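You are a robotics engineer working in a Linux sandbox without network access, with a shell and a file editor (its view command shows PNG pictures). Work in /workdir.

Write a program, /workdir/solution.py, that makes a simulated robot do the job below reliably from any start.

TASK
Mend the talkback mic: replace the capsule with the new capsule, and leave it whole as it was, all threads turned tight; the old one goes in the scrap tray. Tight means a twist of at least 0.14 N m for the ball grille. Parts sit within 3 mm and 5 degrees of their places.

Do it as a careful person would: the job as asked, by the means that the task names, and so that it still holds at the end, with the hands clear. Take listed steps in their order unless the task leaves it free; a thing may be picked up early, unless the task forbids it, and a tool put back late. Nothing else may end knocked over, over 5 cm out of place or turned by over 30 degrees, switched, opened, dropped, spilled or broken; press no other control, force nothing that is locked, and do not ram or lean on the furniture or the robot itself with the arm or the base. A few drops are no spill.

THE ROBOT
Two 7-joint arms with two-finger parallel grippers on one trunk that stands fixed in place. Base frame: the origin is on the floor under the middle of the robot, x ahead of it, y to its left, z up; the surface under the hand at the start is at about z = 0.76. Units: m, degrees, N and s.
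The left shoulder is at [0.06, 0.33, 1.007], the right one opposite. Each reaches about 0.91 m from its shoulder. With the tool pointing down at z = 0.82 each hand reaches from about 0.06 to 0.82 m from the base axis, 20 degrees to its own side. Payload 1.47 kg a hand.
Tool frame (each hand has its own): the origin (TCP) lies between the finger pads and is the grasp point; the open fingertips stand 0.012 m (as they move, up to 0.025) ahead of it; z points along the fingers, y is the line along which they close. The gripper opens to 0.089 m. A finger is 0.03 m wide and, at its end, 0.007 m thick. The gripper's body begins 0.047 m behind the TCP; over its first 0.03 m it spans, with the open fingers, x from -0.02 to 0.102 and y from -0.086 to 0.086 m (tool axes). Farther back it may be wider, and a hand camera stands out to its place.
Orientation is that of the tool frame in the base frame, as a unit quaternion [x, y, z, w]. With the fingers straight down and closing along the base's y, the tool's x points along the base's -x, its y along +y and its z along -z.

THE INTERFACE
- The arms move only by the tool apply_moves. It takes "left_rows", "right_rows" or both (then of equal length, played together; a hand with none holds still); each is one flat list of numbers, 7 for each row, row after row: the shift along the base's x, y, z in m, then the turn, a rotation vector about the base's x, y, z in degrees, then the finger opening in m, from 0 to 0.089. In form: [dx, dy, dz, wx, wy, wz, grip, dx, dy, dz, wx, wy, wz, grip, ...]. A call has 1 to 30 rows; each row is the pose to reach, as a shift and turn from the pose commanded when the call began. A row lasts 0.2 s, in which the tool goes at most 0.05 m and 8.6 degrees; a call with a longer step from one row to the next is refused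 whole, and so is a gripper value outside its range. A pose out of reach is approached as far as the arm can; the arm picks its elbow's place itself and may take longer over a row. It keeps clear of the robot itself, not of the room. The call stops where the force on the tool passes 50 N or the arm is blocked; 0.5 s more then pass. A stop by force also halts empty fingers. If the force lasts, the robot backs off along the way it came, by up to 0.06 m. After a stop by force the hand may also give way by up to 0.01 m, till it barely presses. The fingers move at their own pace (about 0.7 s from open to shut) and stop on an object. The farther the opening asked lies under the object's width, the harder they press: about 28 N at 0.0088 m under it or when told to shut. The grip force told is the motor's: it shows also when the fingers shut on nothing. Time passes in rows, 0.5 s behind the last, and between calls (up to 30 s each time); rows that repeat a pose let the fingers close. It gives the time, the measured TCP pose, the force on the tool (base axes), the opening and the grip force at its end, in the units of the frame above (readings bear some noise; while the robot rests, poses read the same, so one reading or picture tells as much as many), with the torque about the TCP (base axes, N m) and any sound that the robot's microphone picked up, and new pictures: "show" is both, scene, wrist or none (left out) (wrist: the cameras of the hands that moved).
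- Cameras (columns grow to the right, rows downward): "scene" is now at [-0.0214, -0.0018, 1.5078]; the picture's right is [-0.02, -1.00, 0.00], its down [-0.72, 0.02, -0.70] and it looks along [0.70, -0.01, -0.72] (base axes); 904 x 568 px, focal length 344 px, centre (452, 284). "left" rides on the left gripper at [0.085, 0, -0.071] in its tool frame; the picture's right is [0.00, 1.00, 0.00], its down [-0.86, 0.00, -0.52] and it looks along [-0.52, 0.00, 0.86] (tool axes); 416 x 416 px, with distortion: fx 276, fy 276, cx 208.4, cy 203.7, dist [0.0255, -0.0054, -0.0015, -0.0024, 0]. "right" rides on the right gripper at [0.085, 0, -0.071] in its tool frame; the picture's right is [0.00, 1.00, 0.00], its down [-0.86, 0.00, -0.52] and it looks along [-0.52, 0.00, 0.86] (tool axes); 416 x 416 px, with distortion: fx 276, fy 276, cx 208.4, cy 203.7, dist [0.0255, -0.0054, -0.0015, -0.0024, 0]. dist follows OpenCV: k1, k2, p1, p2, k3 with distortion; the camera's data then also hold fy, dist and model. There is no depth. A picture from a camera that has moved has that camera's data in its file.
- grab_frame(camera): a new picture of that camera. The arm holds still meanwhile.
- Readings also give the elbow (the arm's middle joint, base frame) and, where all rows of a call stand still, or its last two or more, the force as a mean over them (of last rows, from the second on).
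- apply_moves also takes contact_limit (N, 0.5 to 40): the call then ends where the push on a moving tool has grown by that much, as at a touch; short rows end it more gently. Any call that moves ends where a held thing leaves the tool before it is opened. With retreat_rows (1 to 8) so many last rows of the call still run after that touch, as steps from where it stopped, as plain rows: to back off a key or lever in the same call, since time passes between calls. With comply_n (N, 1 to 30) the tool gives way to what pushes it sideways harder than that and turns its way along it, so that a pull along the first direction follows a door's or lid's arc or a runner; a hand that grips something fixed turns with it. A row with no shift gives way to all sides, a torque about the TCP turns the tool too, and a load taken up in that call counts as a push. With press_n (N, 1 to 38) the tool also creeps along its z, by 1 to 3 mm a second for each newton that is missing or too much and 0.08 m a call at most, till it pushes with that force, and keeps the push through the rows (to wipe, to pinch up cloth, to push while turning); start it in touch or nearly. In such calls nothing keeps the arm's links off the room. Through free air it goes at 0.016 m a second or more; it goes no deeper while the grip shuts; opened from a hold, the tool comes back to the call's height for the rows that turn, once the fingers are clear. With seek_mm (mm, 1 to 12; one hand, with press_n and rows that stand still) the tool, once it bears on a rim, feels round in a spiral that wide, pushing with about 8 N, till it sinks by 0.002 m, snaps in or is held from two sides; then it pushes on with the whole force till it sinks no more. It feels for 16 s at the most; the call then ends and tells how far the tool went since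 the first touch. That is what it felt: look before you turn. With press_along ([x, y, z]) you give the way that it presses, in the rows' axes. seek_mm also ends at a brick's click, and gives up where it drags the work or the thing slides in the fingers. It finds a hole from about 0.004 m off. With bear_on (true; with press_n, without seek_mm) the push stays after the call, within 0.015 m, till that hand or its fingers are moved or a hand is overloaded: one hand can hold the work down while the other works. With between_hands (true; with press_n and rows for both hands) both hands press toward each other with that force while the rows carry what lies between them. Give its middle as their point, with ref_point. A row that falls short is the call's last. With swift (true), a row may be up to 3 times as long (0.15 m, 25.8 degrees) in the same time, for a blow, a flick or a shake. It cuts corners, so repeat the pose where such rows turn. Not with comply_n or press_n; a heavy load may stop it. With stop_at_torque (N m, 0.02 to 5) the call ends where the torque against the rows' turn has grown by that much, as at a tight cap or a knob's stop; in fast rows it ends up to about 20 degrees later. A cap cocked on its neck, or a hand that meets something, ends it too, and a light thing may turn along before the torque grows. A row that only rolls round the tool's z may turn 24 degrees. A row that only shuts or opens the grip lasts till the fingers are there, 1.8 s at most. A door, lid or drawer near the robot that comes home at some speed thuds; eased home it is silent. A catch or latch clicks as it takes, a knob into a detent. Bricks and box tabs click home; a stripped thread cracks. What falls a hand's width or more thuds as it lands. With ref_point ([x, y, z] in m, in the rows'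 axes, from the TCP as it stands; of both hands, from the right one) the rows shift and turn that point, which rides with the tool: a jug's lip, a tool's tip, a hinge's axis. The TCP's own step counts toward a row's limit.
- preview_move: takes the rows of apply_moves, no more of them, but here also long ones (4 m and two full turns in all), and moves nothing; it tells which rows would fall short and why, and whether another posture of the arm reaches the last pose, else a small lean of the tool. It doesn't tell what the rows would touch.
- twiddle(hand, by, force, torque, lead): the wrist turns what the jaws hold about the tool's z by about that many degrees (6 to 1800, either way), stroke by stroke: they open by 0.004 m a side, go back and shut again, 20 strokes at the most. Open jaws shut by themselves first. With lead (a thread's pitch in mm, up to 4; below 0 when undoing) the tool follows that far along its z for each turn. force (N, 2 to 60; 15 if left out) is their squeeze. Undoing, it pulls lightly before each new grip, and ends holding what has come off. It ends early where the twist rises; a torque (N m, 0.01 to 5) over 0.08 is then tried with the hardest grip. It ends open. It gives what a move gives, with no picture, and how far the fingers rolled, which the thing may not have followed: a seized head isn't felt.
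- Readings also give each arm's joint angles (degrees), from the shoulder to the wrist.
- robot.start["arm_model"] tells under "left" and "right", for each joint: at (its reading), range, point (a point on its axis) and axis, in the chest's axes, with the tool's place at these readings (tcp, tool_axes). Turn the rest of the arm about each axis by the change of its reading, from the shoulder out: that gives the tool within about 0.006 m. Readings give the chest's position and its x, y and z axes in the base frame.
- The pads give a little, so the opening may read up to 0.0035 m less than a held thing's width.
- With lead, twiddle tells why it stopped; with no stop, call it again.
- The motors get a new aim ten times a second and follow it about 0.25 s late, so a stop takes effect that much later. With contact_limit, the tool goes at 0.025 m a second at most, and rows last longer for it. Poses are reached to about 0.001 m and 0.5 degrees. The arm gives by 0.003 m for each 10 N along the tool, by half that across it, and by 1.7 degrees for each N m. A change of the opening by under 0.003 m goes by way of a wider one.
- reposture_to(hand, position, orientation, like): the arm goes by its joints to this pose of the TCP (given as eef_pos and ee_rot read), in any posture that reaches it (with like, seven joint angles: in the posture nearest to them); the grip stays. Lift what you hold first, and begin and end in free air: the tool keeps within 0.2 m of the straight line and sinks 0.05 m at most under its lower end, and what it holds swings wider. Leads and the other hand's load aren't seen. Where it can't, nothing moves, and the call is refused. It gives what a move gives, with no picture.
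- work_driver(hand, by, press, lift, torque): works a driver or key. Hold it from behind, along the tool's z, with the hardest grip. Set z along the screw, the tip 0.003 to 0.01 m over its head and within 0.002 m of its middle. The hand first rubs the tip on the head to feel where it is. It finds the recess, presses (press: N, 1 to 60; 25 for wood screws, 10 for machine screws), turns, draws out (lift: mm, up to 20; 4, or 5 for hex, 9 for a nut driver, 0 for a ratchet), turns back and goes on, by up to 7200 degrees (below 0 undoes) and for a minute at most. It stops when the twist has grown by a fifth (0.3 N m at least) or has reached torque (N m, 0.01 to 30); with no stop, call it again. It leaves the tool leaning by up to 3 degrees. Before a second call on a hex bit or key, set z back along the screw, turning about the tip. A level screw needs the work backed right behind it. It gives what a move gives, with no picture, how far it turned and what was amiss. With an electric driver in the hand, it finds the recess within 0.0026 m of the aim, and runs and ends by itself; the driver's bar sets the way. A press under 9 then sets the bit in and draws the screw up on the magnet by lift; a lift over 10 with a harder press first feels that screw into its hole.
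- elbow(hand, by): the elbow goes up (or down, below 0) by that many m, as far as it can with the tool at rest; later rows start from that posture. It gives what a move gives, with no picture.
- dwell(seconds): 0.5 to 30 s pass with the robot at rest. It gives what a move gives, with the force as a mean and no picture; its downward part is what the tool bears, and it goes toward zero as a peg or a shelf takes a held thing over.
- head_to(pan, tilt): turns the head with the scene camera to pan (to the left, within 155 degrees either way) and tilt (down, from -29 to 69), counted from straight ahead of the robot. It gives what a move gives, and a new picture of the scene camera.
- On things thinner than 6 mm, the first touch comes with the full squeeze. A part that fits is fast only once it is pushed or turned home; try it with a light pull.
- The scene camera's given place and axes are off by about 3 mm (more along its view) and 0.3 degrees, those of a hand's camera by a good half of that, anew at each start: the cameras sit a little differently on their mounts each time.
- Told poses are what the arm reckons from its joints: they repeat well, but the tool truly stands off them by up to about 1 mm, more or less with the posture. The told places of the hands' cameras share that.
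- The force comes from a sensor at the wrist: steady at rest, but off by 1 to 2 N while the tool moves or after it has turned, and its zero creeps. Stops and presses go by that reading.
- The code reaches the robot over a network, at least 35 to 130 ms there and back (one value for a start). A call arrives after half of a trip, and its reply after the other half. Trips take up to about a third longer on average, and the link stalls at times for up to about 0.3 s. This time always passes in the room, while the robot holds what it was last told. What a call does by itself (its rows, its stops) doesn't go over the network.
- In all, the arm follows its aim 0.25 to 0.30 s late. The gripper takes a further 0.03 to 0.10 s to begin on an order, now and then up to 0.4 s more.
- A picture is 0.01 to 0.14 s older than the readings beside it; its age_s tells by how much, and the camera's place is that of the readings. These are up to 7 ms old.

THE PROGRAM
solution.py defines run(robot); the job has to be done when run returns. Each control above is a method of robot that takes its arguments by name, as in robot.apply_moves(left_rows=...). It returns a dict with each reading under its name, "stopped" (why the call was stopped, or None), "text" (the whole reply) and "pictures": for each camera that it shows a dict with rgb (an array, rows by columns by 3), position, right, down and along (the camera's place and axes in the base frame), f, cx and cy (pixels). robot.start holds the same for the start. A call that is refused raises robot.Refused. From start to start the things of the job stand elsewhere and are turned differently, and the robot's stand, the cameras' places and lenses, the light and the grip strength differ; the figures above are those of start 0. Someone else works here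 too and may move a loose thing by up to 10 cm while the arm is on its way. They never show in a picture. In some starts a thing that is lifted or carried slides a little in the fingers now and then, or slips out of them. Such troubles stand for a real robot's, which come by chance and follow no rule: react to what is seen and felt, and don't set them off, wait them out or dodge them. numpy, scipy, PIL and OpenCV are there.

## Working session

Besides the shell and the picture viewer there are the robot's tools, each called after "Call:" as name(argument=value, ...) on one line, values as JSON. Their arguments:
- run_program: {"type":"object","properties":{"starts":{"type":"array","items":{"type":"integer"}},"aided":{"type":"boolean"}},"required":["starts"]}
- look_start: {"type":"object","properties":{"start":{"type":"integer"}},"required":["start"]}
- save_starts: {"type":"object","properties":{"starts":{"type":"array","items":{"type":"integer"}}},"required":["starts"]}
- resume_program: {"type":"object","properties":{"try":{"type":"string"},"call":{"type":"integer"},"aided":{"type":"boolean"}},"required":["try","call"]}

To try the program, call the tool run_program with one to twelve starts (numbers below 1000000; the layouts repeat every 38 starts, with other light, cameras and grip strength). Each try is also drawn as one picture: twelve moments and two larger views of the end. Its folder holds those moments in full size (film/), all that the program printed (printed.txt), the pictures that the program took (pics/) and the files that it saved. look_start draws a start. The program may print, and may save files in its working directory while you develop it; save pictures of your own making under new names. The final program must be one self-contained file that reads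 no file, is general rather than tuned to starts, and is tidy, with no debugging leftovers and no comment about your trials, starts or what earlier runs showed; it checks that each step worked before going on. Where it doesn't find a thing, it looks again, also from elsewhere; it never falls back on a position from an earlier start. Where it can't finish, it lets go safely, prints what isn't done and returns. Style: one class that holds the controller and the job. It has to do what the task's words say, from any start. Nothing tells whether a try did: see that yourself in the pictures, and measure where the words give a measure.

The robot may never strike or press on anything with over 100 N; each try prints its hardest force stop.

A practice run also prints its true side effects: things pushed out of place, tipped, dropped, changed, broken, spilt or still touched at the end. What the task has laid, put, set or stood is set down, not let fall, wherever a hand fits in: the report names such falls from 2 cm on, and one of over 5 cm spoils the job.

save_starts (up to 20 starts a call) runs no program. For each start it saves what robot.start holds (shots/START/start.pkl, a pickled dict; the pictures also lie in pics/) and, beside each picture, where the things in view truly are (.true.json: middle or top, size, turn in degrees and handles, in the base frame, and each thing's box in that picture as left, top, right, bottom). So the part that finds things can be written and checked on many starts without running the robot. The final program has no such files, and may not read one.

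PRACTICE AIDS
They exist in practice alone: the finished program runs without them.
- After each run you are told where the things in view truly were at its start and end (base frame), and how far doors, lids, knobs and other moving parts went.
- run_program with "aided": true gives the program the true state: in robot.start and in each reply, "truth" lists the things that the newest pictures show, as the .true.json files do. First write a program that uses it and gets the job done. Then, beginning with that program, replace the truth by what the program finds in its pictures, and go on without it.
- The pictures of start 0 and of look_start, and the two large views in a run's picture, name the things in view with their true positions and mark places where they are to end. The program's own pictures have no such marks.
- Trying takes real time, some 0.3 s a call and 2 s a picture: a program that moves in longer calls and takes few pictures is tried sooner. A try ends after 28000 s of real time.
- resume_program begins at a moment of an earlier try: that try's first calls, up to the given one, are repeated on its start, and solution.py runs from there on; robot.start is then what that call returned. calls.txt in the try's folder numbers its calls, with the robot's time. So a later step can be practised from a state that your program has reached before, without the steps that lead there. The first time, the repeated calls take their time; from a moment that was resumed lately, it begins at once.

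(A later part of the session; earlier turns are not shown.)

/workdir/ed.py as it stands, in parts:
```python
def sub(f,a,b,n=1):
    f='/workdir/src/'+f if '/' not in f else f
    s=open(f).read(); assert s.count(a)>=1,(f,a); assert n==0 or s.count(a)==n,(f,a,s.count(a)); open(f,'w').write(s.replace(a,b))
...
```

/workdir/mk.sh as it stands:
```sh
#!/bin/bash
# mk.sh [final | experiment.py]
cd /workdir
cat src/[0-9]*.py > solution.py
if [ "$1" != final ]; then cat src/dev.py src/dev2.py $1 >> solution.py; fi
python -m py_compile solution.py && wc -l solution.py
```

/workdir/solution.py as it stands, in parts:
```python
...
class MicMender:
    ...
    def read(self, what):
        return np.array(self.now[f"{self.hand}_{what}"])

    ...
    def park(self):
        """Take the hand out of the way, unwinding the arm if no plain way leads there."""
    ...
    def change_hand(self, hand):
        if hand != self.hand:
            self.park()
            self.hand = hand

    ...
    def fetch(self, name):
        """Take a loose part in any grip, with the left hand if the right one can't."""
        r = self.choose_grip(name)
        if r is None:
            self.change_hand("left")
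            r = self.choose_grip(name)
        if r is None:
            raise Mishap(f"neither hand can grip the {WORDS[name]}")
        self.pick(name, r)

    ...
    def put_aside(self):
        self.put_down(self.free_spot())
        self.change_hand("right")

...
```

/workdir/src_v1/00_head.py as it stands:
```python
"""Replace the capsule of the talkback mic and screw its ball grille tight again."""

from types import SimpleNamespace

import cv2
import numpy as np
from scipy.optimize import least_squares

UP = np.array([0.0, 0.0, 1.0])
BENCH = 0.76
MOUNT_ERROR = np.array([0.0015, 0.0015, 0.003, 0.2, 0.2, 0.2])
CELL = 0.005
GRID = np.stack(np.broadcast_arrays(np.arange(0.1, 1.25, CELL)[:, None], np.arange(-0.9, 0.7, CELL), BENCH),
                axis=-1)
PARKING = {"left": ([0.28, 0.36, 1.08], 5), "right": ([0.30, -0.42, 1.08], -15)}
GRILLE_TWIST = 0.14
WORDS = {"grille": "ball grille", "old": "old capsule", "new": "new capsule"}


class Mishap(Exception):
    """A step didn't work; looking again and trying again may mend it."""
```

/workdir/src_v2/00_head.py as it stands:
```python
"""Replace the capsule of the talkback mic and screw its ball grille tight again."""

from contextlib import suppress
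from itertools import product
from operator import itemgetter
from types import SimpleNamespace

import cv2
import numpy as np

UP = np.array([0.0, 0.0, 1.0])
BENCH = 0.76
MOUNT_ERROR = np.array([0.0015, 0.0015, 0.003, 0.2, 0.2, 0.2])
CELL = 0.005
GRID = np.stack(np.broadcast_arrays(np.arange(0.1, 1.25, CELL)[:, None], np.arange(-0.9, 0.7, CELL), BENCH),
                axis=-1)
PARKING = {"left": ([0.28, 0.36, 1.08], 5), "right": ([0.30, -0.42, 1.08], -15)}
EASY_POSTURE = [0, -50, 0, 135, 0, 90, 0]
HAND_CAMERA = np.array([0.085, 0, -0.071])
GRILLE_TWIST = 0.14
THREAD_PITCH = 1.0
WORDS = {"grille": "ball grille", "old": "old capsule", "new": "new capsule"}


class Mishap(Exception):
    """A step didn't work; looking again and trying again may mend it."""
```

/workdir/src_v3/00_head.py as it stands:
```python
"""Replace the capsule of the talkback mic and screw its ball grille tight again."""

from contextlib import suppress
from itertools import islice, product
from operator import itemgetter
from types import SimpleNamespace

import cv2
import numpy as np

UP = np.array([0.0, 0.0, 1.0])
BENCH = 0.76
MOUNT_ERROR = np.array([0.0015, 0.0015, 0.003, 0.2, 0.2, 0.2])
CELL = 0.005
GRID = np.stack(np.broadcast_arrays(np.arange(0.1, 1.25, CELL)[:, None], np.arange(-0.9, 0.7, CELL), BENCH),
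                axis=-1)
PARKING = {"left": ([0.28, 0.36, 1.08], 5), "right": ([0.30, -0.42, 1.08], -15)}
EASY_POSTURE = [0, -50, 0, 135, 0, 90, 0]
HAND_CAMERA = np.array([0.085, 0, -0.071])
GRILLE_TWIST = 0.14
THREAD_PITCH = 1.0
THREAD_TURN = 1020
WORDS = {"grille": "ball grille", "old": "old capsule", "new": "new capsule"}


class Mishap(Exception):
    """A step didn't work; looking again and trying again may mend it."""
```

```bash
cd /workdir && cat src/00_head.py src/10_geom.py src/15_hand.py src/40_grips.py src/30_parts.py; cat ed.py; cat src/dev.py src/dev2.py
```

```text
"""Replace the capsule of the talkback mic and screw its ball grille tight again.

The parts are turned shapes whose outlines are fitted to the pictures. Before each step the robot
looks at what is on top of the mic and does what is due, so a part that was moved or has slipped
is simply found and fetched again. Units are m, degrees, N and N m unless noted.
"""

from contextlib import suppress
from itertools import islice, product
from operator import itemgetter
from types import SimpleNamespace

import cv2
import numpy as np

UP = np.array([0.0, 0.0, 1.0])
BENCH = 0.76                # height of the bench top
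CELL = 0.005                # spacing of GRID, the points of the maps of the bench
GRID = np.stack(np.broadcast_arrays(np.arange(0.1, 1.25, CELL)[:, None], np.arange(-0.9, 0.7, CELL), BENCH),
                axis=-1)

PARKING = {"left": ([0.28, 0.36, 1.08], 5), "right": ([0.30, -0.42, 1.08], -15)}    # place and yaw
EASY_POSTURE = [0, -50, 0, 135, 0, 90, 0]
HAND_CAMERA = np.array([0.085, 0, -0.071])
MOUNT_ERROR = np.array([0.0015, 0.0015, 0.003, 0.2, 0.2, 0.2])                      # shift and turn

GRILLE_TWIST = 0.14         # least twist that counts as tight
THREAD_PITCH = 1.0          # mm
THREAD_TURN = 1020          # from the start of the grille's thread to its end
WORDS = {"grille": "ball grille", "old": "old capsule", "new": "new capsule"}


class Mishap(Exception):
    """A step didn't work; looking again and trying again may mend it."""

# ---------------------------------------------------------------- geometry

def unit(v):
    return v / np.maximum(np.linalg.norm(v, axis=-1, keepdims=True), 1e-12)


def heading(degrees):
    return np.array([np.cos(np.radians(degrees)), np.sin(np.radians(degrees)), 0.0])


def bearing(v):
    return np.degrees(np.arctan2(v[1], v[0]))


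def wrap(degrees):
    return (degrees + 180) % 360 - 180


def angle(a, b):
    return np.degrees(np.arctan2(np.linalg.norm(np.cross(a, b)), a @ b))


def gap(a, b):
    """Distance between two points as seen from above."""
    return np.hypot(a[0] - b[0], a[1] - b[1])


def at_height(p, z):
    return np.array([p[0], p[1], z])


def turn(rotvec):
    """Rotation matrix of a rotation vector in degrees."""
    return cv2.Rodrigues(np.radians(np.asarray(rotvec, float)))[0]


def turn_of(matrix):
    return np.degrees(cv2.Rodrigues(np.ascontiguousarray(matrix))[0].ravel())


def from_quaternion(q):
    v = np.asarray(q[:3], float)
    return turn(unit(v) * 2 * np.degrees(np.arctan2(np.linalg.norm(v), q[3])))


def swing(a, b):
    """Smallest rotation vector that takes direction a to direction b."""
    return unit(np.cross(a, b)) * angle(a, b)


def frame_round(axis):
    """Axes (as columns) whose third is the given one."""
    first = unit(np.cross(axis, [1, 0, 0] if abs(axis[0]) < 0.9 else [0, 1, 0]))
    return np.column_stack([first, np.cross(axis, first), axis])


def hand_down(yaw, lean=0.0, toward=0.0):
    """Tool axes: fingers down with the camera at yaw, then leaning toward a bearing."""
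    return turn(lean * heading(toward - 90)) @ turn(yaw * UP) @ np.diag([1.0, -1.0, -1.0])


def path_between(start, end, long_way, step, step_angle):
    """Tool poses from start to end, with the roll made the short or the long way round."""
    (p0, r0), (p1, r1) = start, end
    s0, s1 = swing(-UP, r0[:, 2]), swing(-UP, r1[:, 2])
    yaw0, yaw1 = bearing(turn(-s0) @ r0[:, 0]), bearing(turn(-s1) @ r1[:, 0])
    roll = wrap(yaw1 - yaw0)
    if long_way:
        roll -= np.copysign(360, roll)
    count = int(max(np.linalg.norm(p1 - p0) / step,
                    (np.linalg.norm(s1 - s0) + abs(roll)) / step_angle)) + 1
    return [(p0 + k * (p1 - p0), turn(s0 + k * (s1 - s0)) @ hand_down(yaw0 + k * roll))
            for k in np.arange(1, count + 1) / count]


# ---------------------------------------------------------------- the arm

def arm_model(start, hand):
    told = start["arm_model"][hand]
    chest, axes = np.array(start["chest position"]), np.array(start["chest axes"])
    return SimpleNamespace(at=np.array(told["at"]), limits=np.array(told["range"]).T,
                           points=chest + np.array(told["point"]) @ axes,
                           axes=unit(np.array(told["axis"]) @ axes),
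                           tcp=chest + np.array(told["tcp"]) @ axes,
                           tool=turn(turn_of((np.array(told["tool_axes"]) @ axes).T)))


def forward(arm, joints):
    """Tool place, tool axes and Jacobian at these joint angles."""
    r, t, points, axes = np.eye(3), np.zeros(3), [], []
    for point, axis, change in zip(arm.points, arm.axes, joints - arm.at):
        points.append(r @ point + t)
        axes.append(r @ axis)
        r = r @ turn(axis * change)
        t = points[-1] - r @ point
    tcp, axes = r @ arm.tcp + t, np.array(axes)
    return tcp, r @ arm.tool, np.vstack([np.cross(axes, tcp - points).T, 0.3 * axes.T])


def follow(arm, joints, poses):
    """Joint angles after the tool has followed these poses, or None where the arm can't."""
    for p, r in poses:
        before = joints
        for _ in range(8):
            tcp, tool, jacobian = forward(arm, joints)
            error = np.r_[p - tcp, 0.3 * np.radians(turn_of(r @ tool.T))]
            if np.linalg.norm(error) < 5e-4:
                break
            joints = joints + np.degrees(
                jacobian.T @ np.linalg.solve(jacobian @ jacobian.T + 2e-4 * np.eye(6), error))
        else:
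            return None
        low, high = np.minimum(arm.limits[0] + 4, before), np.maximum(arm.limits[1] - 4, before)
        if (joints < low).any() or (joints > high).any() or abs(joints - before).max() > 45:
            return None
    return joints


def route(arm, joints, start, end):
    """(long_way, joint angles at the end) of a way that the arm can go, or None."""
    for long_way in (False, True):
        reached = follow(arm, joints, path_between(start, end, long_way, 0.06, 15))
        if reached is not None:
            return long_way, reached
    return None



# ---------------------------------------------------------------- the hand

def fingertip(opening):
    """How far the fingertips stand ahead of the TCP."""
    return np.interp(opening, [0.026, 0.052, 0.07, 0.089], [0.0245, 0.022, 0.018, 0.012])


def finger_boxes(opening):
    """Boxes (low and high corner, tool axes) round the fingers and their links."""
    half, tip = opening / 2, fingertip(opening)
    one_side = np.array([[[-0.015, half, tip - 0.02], [0.015, half + 0.008, tip]],
                         [[-0.015, half, tip - 0.04], [0.015, half + 0.014, tip - 0.02]],
                         [[-0.018, half, -0.047], [0.018, half + 0.03, tip - 0.04]]])
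    return [*one_side, *(one_side * [1, -1, 1])]


def fill_box(box, spacing):
    ticks = [np.linspace(a, b, int(abs(b - a) / spacing) + 2) for a, b in zip(*box)]
    return np.stack(np.meshgrid(*ticks), axis=-1).reshape(-1, 3)


def hand_points(opening):
    """Points all over the fingers, the gripper's body, its camera and wherever the wrist may be."""
    body = [[[-0.025, -0.075, -0.08], [0.025, 0.075, -0.047]],
            [[0.025, -0.045, -0.1], [0.102, 0.045, -0.047]],
            [[-0.042, -0.05, -0.2], [0.042, 0.05, -0.08]]]
    wrist = [radius * heading(a) + z * UP for a in range(0, 360, 12)
             for radius, z in ((0.076, -0.19), (0.115, -0.21), (0.135, -0.247), (0.115, -0.285))]
    return np.vstack([fill_box(box, 0.008) for box in finger_boxes(opening)]
                     + [fill_box(box, 0.022) for box in body] + wrist)


def clearance(points, poses, heights):
    """How far these points of the tool stay above a map of heights, over all the poses."""
    placed = np.vstack([p + points @ r.T for p, r in poses])
    cells = np.clip(np.int32((placed[:, :2] - GRID[0, 0, :2]) / CELL + 0.5), 0, np.array(heights.shape) - 1)
    return (placed[:, 2] - BENCH - heights[cells[:, 0], cells[:, 1]]).min()


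def moved(pose, shift):
    return pose[0] + shift, pose[1]


def backed(pose, distance):
    return moved(pose, -distance * pose[1][:, 2])


# ---------------------------------------------------------------- grips

GRIP_WIDTH = {"grille": 0.052, "old": 0.026, "new": 0.026}
COST_OF_RESTING_TILT = {"grille": {0: 0, 180: 0}, "old": {0: 0, 90: 20, 180: 0}, "new": {0: 0, 90: 20}}


def grip_turns(name, thing):
    """(cost, tool axes) of grips with level jaws: across the part's axis, or on a capsule's ends."""
    grips = []
    for yaw, lean in product(bearing(thing.axis) + np.arange(0, 360, 15), (-26, -14, 0, 12, 24, 36, 48)):
        r = hand_down(yaw, lean, yaw)
        _, askew, along = thing.axis @ r
        if abs(askew) < 0.45:
            upturned = name == "grille" and along > -0.3
            grips.append((abs(lean) / 25 + 5 * abs(askew) + 4 * upturned, r))
        elif abs(askew) > 0.98 and name != "grille":
            grips.append((abs(lean) / 25 + 2, r))
    return grips


def grip_pose(name, thing, r):
    """Tool pose with the axes r that grips a part, leaving a capsule's foot free where r allows."""
    if name == "grille":
        return thing.centre - 0.005 * r[:, 2], r
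    _, sideways, along = thing.axis @ r
    tips = thing.centre + 0.011 * r[:, 2]
    if along < 0.1 and abs(sideways) < 0.5:
        across = r[:, 2] - along * thing.axis
        tips = thing.centre + (0.015 * np.linalg.norm(across) - 0.0035) * thing.axis + 0.0105 * across
    p = tips - fingertip(0) * r[:, 2]
    corners = p + np.vstack([fill_box(box, 1) for box in finger_boxes(GRIP_WIDTH[name])]) @ r.T
    return p + max(0, BENCH + 0.0025 - corners[:, 2].min()) * UP, r


def in_tool(pose, thing):
    return thing_at((thing.centre - pose[0]) @ pose[1], thing.axis @ pose[1])


def in_room(pose, thing):
    return thing_at(pose[0] + pose[1] @ thing.centre, pose[1] @ thing.axis)


def holding_pose(held, aim, r):
    """Tool pose with axes near r that brings the held part to the aim's centre and axis."""
    r = turn(swing(r @ held.axis, aim.axis)) @ r
    return aim.centre - r @ held.centre, r


def part_points(shape, thing):
    places = np.array(list(product(range(len(shape.profile)), np.arange(16) * np.pi / 8)))
    return thing.centre + surface(shape, places) @ frame_round(thing.axis).T



# ---------------------------------------------------------------- the parts of the mic

def capsule_rows(side, top):
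    return [(0, -15.5, "brass"), (5.5, -15.5, "brass"), (5.5, -6, "black"), (13, -6, "black"),
            (13, 0.9, side), (13, 14.5, side), (12, 15.5, side), (10.1, 15.5, top), (0, 15.5, None)]


def raised(rows, by):
    return [(radius, height + by, material) for radius, height, material in rows]


STAND = [(0, 0, "slate"), (50.6, 0, "slate"), (50.6, 10.5, "slate"), (49.1, 13.9, "slate"),
         (8.4, 25.3, "chrome"), (8.4, 37.2, "slate"), (17.8, 52.2, "slate"), (20.1, 84.6, "chrome")]
NECK = [(20.1, 86.7, "chrome"), (16, 86.7, "chrome"), (16, 96, "chrome")]
SOCKET = [(6.5, 96, "black"), (6.5, 87, "black"), (0, 87, None)]
COLLAR = [(0, 22, "black"), (17.8, 5, "black"), (17.8, -14, "chrome"), (17.8, -26, "rim"),
          (20.1, -26, "chrome")]
BALL = [(20.1, -14.1, "mesh"), (26, -3.1, "chrome"), (26.3, -3.1, "chrome"), (26.3, 5.1, "mesh")] + [
    (25.6 * np.cos(a), 0.6 + 25.6 * np.sin(a), "mesh") for a in np.radians(np.linspace(20, 90, 7))]
OLD, NEW = capsule_rows("brown", "grey"), capsule_rows("blue", "gold")

PARTS = {"grille": lathe(COLLAR + BALL, "mesh", (0, 180), (30, 60, 90, 120, 150)),
         "old": lathe(OLD, "brown", (0, 90, 180), (30, 60, 120, 150)),
         "new": lathe(NEW, "blue", (0, 90, 180), (30, 60, 120, 150))}
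NECK_TOP = 0.096
SEAT = {"grille": 0.114, "old": 0.1025, "new": 0.1025}      # heights of the parts' middles on the mic
MIC_WITH = {"grille": lathe(STAND + raised(BALL, 114), "slate"),
            "old": lathe(STAND + NECK + raised(OLD[3:], 102.5), "slate"),
            "new": lathe(STAND + NECK + raised(NEW[3:], 102.5), "slate"),
            None: lathe(STAND + NECK + SOCKET, "slate")}
TRAY = np.array([0.11, 0.09, 0.024])                        # length, width and height

def sub(f,a,b,n=1):
    f='/workdir/src/'+f if '/' not in f else f
    s=open(f).read(); assert s.count(a)>=1,(f,a); assert n==0 or s.count(a)==n,(f,a,s.count(a)); open(f,'w').write(s.replace(a,b))
def between(f,a,b,new):
    f='/workdir/src/'+f if '/' not in f else f
    s=open(f).read(); i=s.index(a); j=s.index(b,i+1) if b else len(s); open(f,'w').write(s[:i]+new+s[j:])
C='50_class.py'

# ---- development harness
import pickle as _pickle, time as _time
class Spy:
    def __init__(s, robot, quiet=False):
        s.r=robot; s.start=robot.start; s.Refused=robot.Refused; s.log=[]; s.n=0; s.last=robot.start; s.tag=''; s.truth={}; s.lines=[]
        s.note(robot.start)
    def note(s,r):
        for t in r.get('truth',[]) or []:
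            if 'centre' in t: s.truth[t['name']]=t
    def __getattr__(s,name):
        f=getattr(s.r,name)
        def call(**kw):
            r=f(**kw); s.n+=1; s.note(r)
            if 'right_eef_pos' in r: s.last=r
            state={k:v for k,v in s.last.items() if k not in('pictures','truth','arm_model')}
            for c,p in (r.get('pictures') or {}).items():
                q={k:v for k,v in p.items() if k!='rgb'}; q['png']=cv2.imencode('.png',p['rgb'])[1]
                s.log.append(dict(n=s.n,camera=c,pic=q,truth=r.get('truth'),state=state,tag=s.tag))
            if name not in('grab_frame','preview_move'):
                h=kw.get('hand') or ('left' if 'left_rows' in kw and 'right_rows' not in kw else 'right'); l=s.last
                ex=[x[:110] for x in r['text'].split('\n') if not x.startswith(('left','right','chest','head','t:','truth','picture'))]
                k={a:(len(b)//7 if a.endswith('_rows') and not a.startswith('retreat') else b) for a,b in kw.items()}
                s.lines.append(f"#{s.n} {name} {k} t={l['t']} p={l[h+'_eef_pos']} F={l.get(h+'_mean force',l[h+'_wrist_force'])} T={l[h+'_torque']} w={l[h+'_width']} g={l[h+'_gripper_force']} J={[round(x) for x in l[h+'_joint angles']]} {ex or ''}")
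            elif name=='grab_frame':
                s.lines.append(f"#{s.n} pic {len(s.log)-1} {kw['camera']} {s.tag} "+' '.join(f"{t['name']}:{t['centre']}/{t['yaw']}/{t['tilt']}" for t in (r.get('truth') or []) if 'centre' in t and t['name'] in('ball grille','talkback microphone','capsule','new capsule')))
            return r
        return call
    def say(s,*a):
        s.lines.append('   '+' '.join(str(np.round(x,4)) if isinstance(x,(np.ndarray,float)) else str(x) for x in a))
    def close(s):
        _pickle.dump(s.log,open('log.pkl','wb')); open('log.txt','w').write('\n'.join(s.lines)+'\n')

import functools as _ft, traceback as _tb
_NAME={'grille':'ball grille','old':'capsule','new':'new capsule','mic':'talkback microphone'}
def _d(t):
    return 'None' if t is None else f"c={np.round(t.centre,4).tolist()} a={np.round(t.axis,2).tolist()}"+(f" s={t.score:.2f} e={t.edges:.2f}" if t.score else '')
def _wrap(name):
    f=getattr(MicMender,name)
    @_ft.wraps(f)
    def g(self,*a,**k):
        old=self.robot.tag; self.robot.tag=old if name=='look' else name+(':'+a[0] if a and isinstance(a[0],str) else '')
        if name not in('read_mic','look_again','look','check_mic'): self.robot.say('>>',self.robot.tag)
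        try: r=f(self,*a,**k)
        except Mishap as m:
            if not hasattr(m,'said'): m.said=1; self.robot.say('!! MISHAP',m,'in',name)
            raise
        finally: self.robot.tag=old
        if name=='read_mic': self.robot.say('mic',r,_d(self.mic),self.on_mic,_d(getattr(self,'top',None)))
        if name=='check_mic': self.robot.say('check_mic',_d(self.mic))
        if name=='push_home': self.robot.say('pushed',self.snapped,self.proud())
        if name in('locate','look_again'): self.robot.say(name,_d(r))
        if name=='look' and self.held: self.robot.say('held',self.held.seen,_d(self.held),'room',_d(in_room(self.tool(),self.held)))
        if name=='survey': self.robot.say('mount',self.mounts['right']*[1000,1000,1000,1,1,1],_d(self.mic),'new',_d(self.loose.get('new')))
        if name=='old_capsule_is_in_tray': self.robot.say('in tray',r)
        return r
    setattr(MicMender,name,g)
for _n in 'survey read_mic check_mic inspect_mic find_tray locate look_again look pick put_down reach_round_top take_grille_off pull_old_capsule old_capsule_is_in_tray fetch_old_capsule fit_new_capsule reseat_new_capsule line_up push_home put_grille_on screw_grille_tight clear_hands next_step fetch turn_grille_over clear_top'.split():
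    if hasattr(MicMender,_n): _wrap(_n)
def run(robot):
    robot=Spy(robot); m=MicMender(robot); t0=_time.process_time()
    try: (experiment(m) if 'experiment' in globals() else m.mend())
    except Exception: robot.say(_tb.format_exc()); raise
    finally:
        robot.say('cpu',_time.process_time()-t0); robot.close(); _pickle.dump({k:v for k,v in vars(m).items() if k not in('robot','now')},open('state.pkl','wb'))
```

```bash
cd /workdir && ls runs | tail -20; for d in runs/032_* runs/033_*; do echo $d; cat $d/printed.txt | head -30; done; cat runs/031_*1006*/printed.txt
```

```text
028_start11
028_start3
029_start102
030_start102
031_start1000
031_start1001
031_start1002
031_start1003
031_start1004
031_start1005
031_start1006
031_start1007
031_start1008
031_start1009
031_start1010
031_start1011
032_start1006
033_start1
033_start1006
033_start16
runs/032_start1006
The ball grille is tightened with 0.22 N m.
The mic is mended.
runs/033_start1
parked [2, -51, -6, 138, -4, 93, 4]
place [ 0.45 -0.06] handover [137, -28, -108, 131, 97, 53, -149] upright reachable [0, 0, 0, 0, 0]
parked [8, -52, -8, 138, -7, 93, 7]
place [ 0.45 -0.06] handover [129, -59, -91, 131, 78, 24, -147] upright reachable [0, 0, 0, 0, 0]
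parked [11, -52, -10, 138, -8, 94, 9]
runs/033_start1006
parked [16, -53, -13, 138, -10, 94, 12]
place [ 0.5  -0.06] handover [131, -78, -90, 127, 38, 14, -120] upright reachable [0, 0, 0, 0, 0]
parked [17, -53, -14, 138, -11, 94, 13]
place [ 0.5  -0.06] handover [131, -82, -90, 128, 30, 12, -114] upright reachable [0, 0, 0, 0, 0]
parked [19, -53, -15, 138, -12, 95, 14]
runs/033_start16
parked [16, -53, -13, 138, -10, 94, 12]
place [0.45 0.  ] handover [115, -84, -88, 143, 22, 12, -108] upright reachable [0, 0, 0, 0, 0]
parked [17, -53, -14, 138, -11, 94, 13]
place [0.45 0.  ] handover [115, -86, -89, 143, 19, 12, -105] upright reachable [0, 0, 0, 0, 0]
parked [18, -53, -14, 138, -11, 94, 13]
Setback: the ball grille slipped out of the fingers.
Setback: there is no free way for the arm.
Setback: the ball grille slipped out of the fingers.
The ball grille is tightened with 0.22 N m.
The mic is mended.
```

```bash
cd /workdir && cp -r src src_v4 && python - <<'E'
from ed import *
sub(C,'''        self.change_hand("left")
        self.put_aside()

    # -- work on top''','''        self.change_hand("left")
        self.park()
        self.put_aside()

    # -- work on top''')
import re,glob
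for f in sorted(glob.glob('src/[0-9]*.py')):
    s=open(f).read()
    s=s.strip('\n')+'\n'
    if not f.endswith('00_head.py'): s='\n\n'+s
    open(f,'w').write(s)
E
./mk.sh final; grep -n -B4 -A3 '^# ------' solution.py | cat -A | cut -c1-70 | head -120; grep -c '' solution.py; python - <<'E'
s=open('/workdir/solution.py').read(); print('\n\n\n\n' in s)
E
grep -n 'reposture' runs/033_start1006/log.txt | cut -c1-200
```

```text
1570 solution.py
33-class Mishap(Exception):$
34-    """A step didn't work; looking again and trying again may mend 
35-$
36-$
37:# ---------------------------------------------------------------- 
38-$
39-def unit(v):$
40-    return v / np.maximum(np.linalg.norm(v, axis=-1, keepdims=True)
--$
108-    return [(p0 + k * (p1 - p0), turn(s0 + k * (s1 - s0)) @ hand_d
109-            for k in np.arange(1, count + 1) / count]$
110-$
111-$
112:# ----------------------------------------------------------------
113-$
114-def arm_model(start, hand):$
115-    told = start["arm_model"][hand]$
--$
160-            return long_way, reached$
161-    return None$
162-$
163-$
164:# ----------------------------------------------------------------
165-$
166-def fingertip(opening):$
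167-    """How far the fingertips stand ahead of the TCP."""$
--$
207-def backed(pose, distance):$
208-    return moved(pose, -distance * pose[1][:, 2])$
209-$
210-$
211:# ----------------------------------------------------------------
212-$
213-def make_view(picture, tool_axes=np.eye(3)):$
214-    """A picture with its camera; colours are relative to the wood
--$
282-def hide(view, points):$
283-    view.clear[cover(view, points)] = 0$
284-$
285-$
286:# ----------------------------------------------------------------
287-$
288-def between(x, a, b, c=1e3, d=2e3):$
289-    """1 from b to c, fading to 0 at a and at d."""$
--$
313-    maps["ground"] = np.max([maps["wood"], maps["red"], pale], axi
314-    return maps$
315-$
316-$
317:# ----------------------------------------------------------------
318-$
319-def lathe(rows, colour, steady=(0,), leaning=()):$
320-    """A turned part from rows of radius (mm), height (mm) and the
--$
388-    fraction = 0.25 * (before - after) / np.minimum(before - 2 * p
389-    return offsets[best] + fraction * is_peak, peak * is_peak$
390-$
391-$
392:# ----------------------------------------------------------------
393-$
394-def capsule_rows(side, top):$
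395-    return [(0, -15.5, "brass"), (5.5, -15.5, "brass"), (5.5, -6, 
--$
421-            None: lathe(STAND + NECK + SOCKET, "slate")}$
422-TRAY = np.array([0.11, 0.09, 0.024])                        # leng
423-$
424-$
425:# ----------------------------------------------------------------
426-$
427-def thing_at(centre, axis=UP, score=0.0):$
428-    """A pose of a thing, with how well the pictures bear it out i
--$
682-    patches = cv2.morphologyEx(patches, cv2.MORPH_OPEN, np.ones((3
683-    return cv2.connectedComponentsWithStats(patches)[2][1:, cv2.CC
684-$
685-$
686:# ----------------------------------------------------------------
687-$
688-GRIP_WIDTH = {"grille": 0.052, "old": 0.026, "new": 0.026}$
689-COST_OF_RESTING_TILT = {"grille": {0: 0, 180: 0}, "old": {0: 0, 90
--$
735-    places = np.array(list(product(range(len(shape.profile)), np.a
736-    return thing.centre + surface(shape, places) @ frame_round(thi
737-$
738-$
739:# ----------------------------------------------------------------
740-$
741-class MicMender:$
742-    """Drives the robot through the repair; what it does next foll
1570
False
```

```bash
cd /workdir && (cat inj.py; echo "INJ_SET=dict(name='grille',phase=True,rows=8)") > inj_g.py && ./mk.sh inj_g.py
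```

```text
1657 solution.py
```

Call:
run_program(starts=[1006,1,16,100,7,22], aided=true)

```text
start 1006: the program ran to its end; ended at 1229 s after 444 calls; force stops 0; side effects: grille on the floor; picture: runs/034_start1006/film.png
truly, at the start (base frame, m): new capsule middle [0.676, 0.072, 0.778], turned -80.0 degrees; ball grille middle [0.635, -0.03, 0.874], turned -90.0 degrees; scrap tray top [0.625, 0.195, 0.764], turned -88.0 degrees; talkback microphone middle [0.635, -0.03, 0.808], turned -90.0 degrees; scrap tray middle [0.625, 0.195, 0.772], turned -88.0 degrees; capsule holder middle [0.676, 0.072, 0.766], turned -80.0 degrees; pliers middle [0.674, 0.426, 0.768], turned -62.0 degrees
truly, at the end (base frame, m): new capsule middle [0.635, -0.03, 0.863], turned -94.0 degrees; ball grille middle [0.07, -0.729, 0.026], turned 161.0 degrees; capsule middle [0.629, 0.198, 0.779], turned -78.0 degrees; scrap tray top [0.625, 0.195, 0.764], turned -88.0 degrees
truly, parts that move: left spring contact slides from 0 (shut) to 5 (open) mm: -0 at the start, -0 to -0 on the way, -0 at the end; heat knob turns from 0 (shut) to 270 (open) degrees: 0 at the start, 0 to 0 on the way, 0 at the end; soldering station switch turns from -12 (shut) to 12 (open) degrees: -12 at the start, -12 to -12 on the way, -12 at the end; tool drawer slides from 0 (shut) to 320 (open) mm: 0 at the start, 0 to 0 on the way, 0 at the end; disc player lid turns from 0 (shut) to 95 (open) degrees: -0 at the start, -0 to -0 on the way, -0 at the end; right spring contact slides from 0 (shut) to 5 (open) mm: -0 at the start, -0 to -0 on the way, -0 at the end; lead drawer slides from 0 (shut) to 320 (open) mm: 0 at the start, 0 to 0 on the way, 0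 at the end; disc player play key slides from 0 (shut) to 2 (open) mm: -0 at the start, -0 to -0 on the way, -0 at the end
test drop: grille True 8
Setback: the ball grille slipped out of the fingers.
Setback: the ball grille isn't in sight.
Setback: the ball grille isn't in sight.
Setback: the ball grille isn't in sight.
Setback: the ball grille isn't in sight.
Setback: the ball grille isn't in sight.
Not done: the ball grille isn't screwed tight over it.

start 1: the program ran to its end; ended at 1289 s after 490 calls; force stops 0; side effects: grille on the floor; picture: runs/034_start1/film.png
truly, at the start (base frame, m): new capsule middle [0.602, 0.083, 0.778], turned -104.0 degrees; ball grille middle [0.585, -0.03, 0.874], turned -90.0 degrees; scrap tray top [0.575, 0.195, 0.764], turned -88.0 degrees; scrap tray middle [0.575, 0.195, 0.772], turned -88.0 degrees; talkback microphone middle [0.585, -0.03, 0.808], turned -90.0 degrees
truly, at the end (base frame, m): new capsule middle [0.585, -0.03, 0.863], turned -110.0 degrees; ball grille middle [0.406, -0.046, 0.026], turned 138.0 degrees; capsule middle [0.576, 0.196, 0.779], turned -74.0 degrees; scrap tray top [0.575, 0.195, 0.764], turned -88.0 degrees
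truly, parts that move: left spring contact slides from 0 (shut) to 5 (open) mm: -0 at the start, -0 to -0 on the way, -0 at the end; heat knob turns from 0 (shut) to 270 (open) degrees: 0 at the start, 0 to 0 on the way, 0 at the end; soldering station switch turns from -12 (shut) to 12 (open) degrees: -12 at the start, -12 to -12 on the way, -12 at the end; right spring contact slides from 0 (shut) to 5 (open) mm: -0 at the start, -0 to -0 on the way, -0 at the end; tool drawer slides from 0 (shut) to 320 (open) mm: 0 at the start, 0 to 0 on the way, 0 at the end; disc player lid turns from 0 (shut) to 95 (open) degrees: -0 at the start, -0 to -0 on the way, -0 at the end; lead drawer slides from 0 (shut) to 320 (open) mm: 0 at the start, 0 to 0 on the way, 0 at the end; disc player play key slides from 0 (shut) to 2 (open) mm: -0 at the start, -0 to -0 on the way, -0 at the end
test drop: grille True 8
Setback: the ball grille slipped out of the fingers.
Setback: the ball grille isn't in sight.
Setback: the ball grille isn't in sight.
Setback: the ball grille isn't in sight.
Setback: the arm didn't get where it was sent.
Setback: the ball grille isn't in sight.
Setback: the ball grille isn't in sight.
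Not done: the ball grille isn't screwed tight over it.

start 16: the program ran to its end; ended at 634 s after 250 calls; force stops 0; side effects: none; picture: runs/034_start16/film.png
truly, at the start (base frame, m): new capsule middle [0.692, 0.115, 0.775], turned -86.0 degrees; ball grille middle [0.585, -0.03, 0.874], turned -90.0 degrees; scrap tray top [0.575, 0.195, 0.764], turned -88.0 degrees; talkback microphone middle [0.585, -0.03, 0.808], turned -90.0 degrees; scrap tray middle [0.575, 0.195, 0.772], turned -88.0 degrees; capsule holder middle [0.575, 0.085, 0.766], turned -90.0 degrees; pliers middle [0.624, 0.425, 0.768], turned -62.0 degrees
truly, at the end (base frame, m): ball grille middle [0.586, -0.03, 0.874], turned 165.0 degrees; capsule middle [0.576, 0.196, 0.779], turned -74.0 degrees; scrap tray top [0.576, 0.195, 0.764], turned -88.0 degrees
truly, parts that move: left spring contact slides from 0 (shut) to 5 (open) mm: -0 at the start, -0 to -0 on the way, -0 at the end; heat knob turns from 0 (shut) to 270 (open) degrees: 0 at the start, 0 to 0 on the way, 0 at the end; soldering station switch turns from -12 (shut) to 12 (open) degrees: -12 at the start, -12 to -12 on the way, -12 at the end; tool drawer slides from 0 (shut) to 320 (open) mm: 0 at the start, 0 to 0 on the way, 0 at the end; lead drawer slides from 0 (shut) to 320 (open) mm: 0 at the start, 0 to 0 on the way, 0 at the end; disc player lid turns from 0 (shut) to 95 (open) degrees: -0 at the start, -0 to -0 on the way, -0 at the end; disc player play key slides from 0 (shut) to 2 (open) mm: -0 at the start, -0 to -0 on the way, -0 at the end
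test drop: grille True 8
Setback: the ball grille slipped out of the fingers.
Setback: the ball grille slipped out of the fingers.
The ball grille is tightened with 0.23 N m.
The mic is mended.

start 100: the program ran to its end; ended at 410 s after 160 calls; force stops 0; side effects: none; picture: runs/034_start100/film.png
truly, at the start (base frame, m): new capsule middle [0.567, -0.056, 0.775], turned 143.0 degrees; ball grille middle [0.635, -0.18, 0.874], turned -90.0 degrees; scrap tray top [0.625, 0.045, 0.764], turned -88.0 degrees; talkback microphone middle [0.635, -0.18, 0.808], turned -90.0 degrees; capsule holder middle [0.625, -0.065, 0.766], turned -90.0 degrees
truly, at the end (base frame, m): new capsule middle [0.635, -0.18, 0.863], turned 116.0 degrees; ball grille middle [0.635, -0.18, 0.874], turned 74.0 degrees; capsule middle [0.622, 0.044, 0.779], turned -70.0 degrees; scrap tray top [0.626, 0.045, 0.764], turned -88.0 degrees
truly, parts that move: left spring contact slides from 0 (shut) to 5 (open) mm: -0 at the start, -0 to -0 on the way, -0 at the end; heat knob turns from 0 (shut) to 270 (open) degrees: 0 at the start, 0 to 0 on the way, 0 at the end; soldering station switch turns from -12 (shut) to 12 (open) degrees: -12 at the start, -12 to -12 on the way, -12 at the end; lead drawer slides from 0 (shut) to 320 (open) mm: 0 at the start, 0 to 0 on the way, 0 at the end; tool drawer slides from 0 (shut) to 320 (open) mm: 0 at the start, 0 to 0 on the way, 0 at the end
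test drop: grille True 8
Setback: the ball grille slipped out of the fingers.
The ball grille is tightened with 0.43 N m.
The mic is mended.

start 7: the program ran to its end; ended at 492 s after 188 calls; force stops 0; side effects: none; picture: runs/034_start7/film.png
truly, at the start (base frame, m): new capsule middle [0.551, -0.058, 0.775], turned -74.0 degrees; ball grille middle [0.635, -0.13, 0.874], turned -90.0 degrees; scrap tray top [0.625, 0.095, 0.764], turned -88.0 degrees; scrap tray middle [0.625, 0.095, 0.772], turned -88.0 degrees; capsule holder middle [0.625, -0.015, 0.766], turned -90.0 degrees; pliers middle [0.674, 0.326, 0.768], turned -62.0 degrees; tool drawer middle [0.48, 0.085, 0.623], slid to 0.0 (shut 0.0, open 0.32); talkback microphone middle [0.635, -0.13, 0.808], turned -90.0 degrees
truly, at the end (base frame, m): ball grille middle [0.635, -0.131, 0.874], turned -125.0 degrees; capsule middle [0.626, 0.096, 0.779], turned -71.0 degrees; scrap tray top [0.626, 0.095, 0.764], turned -88.0 degrees
truly, parts that move: tool drawer slides from 0 (shut) to 320 (open) mm: 0 at the start, 0 to 0 on the way, 0 at the end; heat knob turns from 0 (shut) to 270 (open) degrees: 0 at the start, 0 to 0 on the way, 0 at the end; soldering station switch turns from -12 (shut) to 12 (open) degrees: -12 at the start, -12 to -12 on the way, -12 at the end; left spring contact slides from 0 (shut) to 5 (open) mm: -0 at the start, -0 to -0 on the way, -0 at the end; lead drawer slides from 0 (shut) to 320 (open) mm: 0 at the start, 0 to 0 on the way, 0 at the end
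test drop: grille True 8
Setback: the ball grille slipped out of the fingers.
The ball grille is tightened with 0.24 N m.
The mic is mended.

start 22: the program ran to its end; ended at 716 s after 280 calls; force stops 0; side effects: none; picture: runs/034_start22/film.png
truly, at the start (base frame, m): new capsule middle [0.504, -0.051, 0.775], turned 26.0 degrees; ball grille middle [0.585, -0.18, 0.874], turned -90.0 degrees; scrap tray top [0.575, 0.045, 0.764], turned -88.0 degrees; talkback microphone middle [0.585, -0.18, 0.808], turned -90.0 degrees; capsule holder middle [0.575, -0.065, 0.766], turned -90.0 degrees; scrap tray middle [0.575, 0.045, 0.772], turned -88.0 degrees
truly, at the end (base frame, m): ball grille middle [0.585, -0.18, 0.874], turned -156.0 degrees; capsule middle [0.573, 0.044, 0.779], turned -70.0 degrees; scrap tray top [0.575, 0.045, 0.764], turned -88.0 degrees
truly, parts that move: heat knob turns from 0 (shut) to 270 (open) degrees: 0 at the start, 0 to 0 on the way, 0 at the end; left spring contact slides from 0 (shut) to 5 (open) mm: -0 at the start, -0 to -0 on the way, -0 at the end; soldering station switch turns from -12 (shut) to 12 (open) degrees: -12 at the start, -12 to -12 on the way, -12 at the end; lead drawer slides from 0 (shut) to 320 (open) mm: 0 at the start, 0 to 0 on the way, 0 at the end; tool drawer slides from 0 (shut) to 320 (open) mm: 0 at the start, 0 to 0 on the way, 0 at the end; right spring contact slides from 0 (shut) to 5 (open) mm: -0 at the start, -0 to -0 on the way, -0 at the end; amplifier power switch turns from -12 (shut) to 12 (open) degrees: -12 at the start, -12 to -12 on the way, -12 at the end
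test drop: grille True 8
Setback: the ball grille slipped out of the fingers.
Setback: there is no free way for the arm.
Setback: there is no free way for the arm.
The ball grille is tightened with 0.23 N m.
The mic is mended.
```

```bash
cd /workdir && for s in 1006 1 16 22; do echo "== $s"; grep -nE '\*\* DROP|!!|>> (turn_grille|put_down|fetch|put_grille|clear_hands|take_grille|screw|pick)|locate c' runs/034_start$s/log.txt | cut -c1-150 | tail -n +8 | head -42; done
```

```text
== 1006
141:   >> fetch:grille
142:   >> pick:grille
155:   ** DROP at [ 0.582  -0.044   0.9097]
158:   !! MISHAP the ball grille slipped out of the fingers in inspect_mic
159:   >> clear_hands
168:   >> put_grille_on
240:   !! MISHAP the ball grille isn't in sight in locate
241:   >> clear_hands
250:   >> put_grille_on
306:   !! MISHAP the ball grille isn't in sight in locate
307:   >> clear_hands
316:   >> put_grille_on
389:   !! MISHAP the ball grille isn't in sight in locate
390:   >> clear_hands
399:   >> put_grille_on
457:   !! MISHAP the ball grille isn't in sight in locate
458:   >> clear_hands
467:   >> put_grille_on
532:   !! MISHAP the ball grille isn't in sight in locate
533:   >> clear_hands
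537:   >> clear_hands
538:   >> clear_hands
== 1
142:   >> fetch:grille
143:   >> pick:grille
156:   ** DROP at [ 0.5315 -0.0474  0.9094]
159:   !! MISHAP the ball grille slipped out of the fingers in inspect_mic
160:   >> clear_hands
169:   >> put_grille_on
229:   !! MISHAP the ball grille isn't in sight in locate
230:   >> clear_hands
239:   >> put_grille_on
304:   !! MISHAP the ball grille isn't in sight in locate
305:   >> clear_hands
314:   >> put_grille_on
387:   !! MISHAP the ball grille isn't in sight in locate
388:   >> clear_hands
397:   >> put_grille_on
447:   !! MISHAP the arm didn't get where it was sent in locate
448:   >> clear_hands
457:   >> put_grille_on
513:   !! MISHAP the ball grille isn't in sight in locate
514:   >> clear_hands
523:   >> put_grille_on
585:   !! MISHAP the ball grille isn't in sight in locate
586:   >> clear_hands
590:   >> clear_hands
591:   >> clear_hands
== 16
143:   >> fetch:grille
144:   >> pick:grille
157:   ** DROP at [ 0.5552 -0.1419  0.8701]
160:   !! MISHAP the ball grille slipped out of the fingers in inspect_mic
161:   >> clear_hands
170:   >> put_grille_on
178:   locate c=[0.6185, -0.2254, 0.7861] a=[-0.37, 0.41, -0.84] s=0.76 e=0.92
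179:   >> fetch:grille
180:   >> pick:grille
191:   >> turn_grille_over
203:   >> put_down
217:   >> put_grille_on
223:   locate c=[0.4509, 0.0002, 0.7853] a=[0.01, 0.0, 1.0] s=0.94 e=0.97
224:   >> fetch:grille
225:   >> pick:grille
239:   !! MISHAP the ball grille slipped out of the fingers in inspect_mic
240:   >> clear_hands
249:   >> put_grille_on
263:   locate c=[0.4203, 0.0238, 0.7862] a=[0.41, -0.36, -0.84] s=0.79 e=0.94
264:   >> fetch:grille
265:   >> pick:grille
277:   >> turn_grille_over
289:   >> put_down
303:   >> put_grille_on
309:   locate c=[0.4511, -0.0545, 0.7857] a=[-0.0, 0.0, 1.0] s=0.93 e=0.95
310:   >> fetch:grille
311:   >> pick:grille
344:   >> screw_grille_tight
375:   >> clear_hands
379:   >> clear_hands
380:   >> clear_hands
== 22
130:   locate c=[0.6619, -0.2929, 0.7731] a=[-0.67, -0.74, 0.02] s=0.73 e=0.83
131:   >> pick:new
167:   >> put_grille_on
173:   locate c=[0.5495, -0.3154, 0.7863] a=[0.02, 0.01, 1.0] s=0.90 e=0.97
174:   >> fetch:grille
175:   >> pick:grille
187:   ** DROP at [ 0.5637 -0.2279  0.9105]
190:   !! MISHAP the ball grille slipped out of the fingers in inspect_mic
191:   >> clear_hands
200:   >> put_grille_on
236:   locate c=[0.4534, -0.486, 0.7867] a=[-0.0, -0.01, -1.0] s=0.87 e=0.92
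237:   >> fetch:grille
238:   >> pick:grille
248:   >> turn_grille_over
249:   !! MISHAP there is no free way for the arm in turn_grille_over
250:   >> clear_hands
252:   >> put_down
266:   >> put_grille_on
272:   locate c=[0.5491, -0.3157, 0.7865] a=[-0.0, -0.0, -1.0] s=0.87 e=0.95
273:   >> fetch:grille
274:   >> pick:grille
285:   >> turn_grille_over
286:   !! MISHAP there is no free way for the arm in turn_grille_over
287:   >> clear_hands
289:   >> put_down
303:   >> put_grille_on
309:   locate c=[0.549, -0.3153, 0.7867] a=[0.0, -0.01, -1.0] s=0.87 e=0.93
310:   >> fetch:grille
311:   >> pick:grille
322:   >> turn_grille_over
334:   >> put_down
348:   >> put_grille_on
354:   locate c=[0.4797, -0.0903, 0.7868] a=[-0.01, 0.01, 1.0] s=0.88 e=0.93
355:   >> fetch:grille
356:   >> pick:grille
388:   >> screw_grille_tight
420:   >> clear_hands
424:   >> clear_hands
425:   >> clear_hands
```

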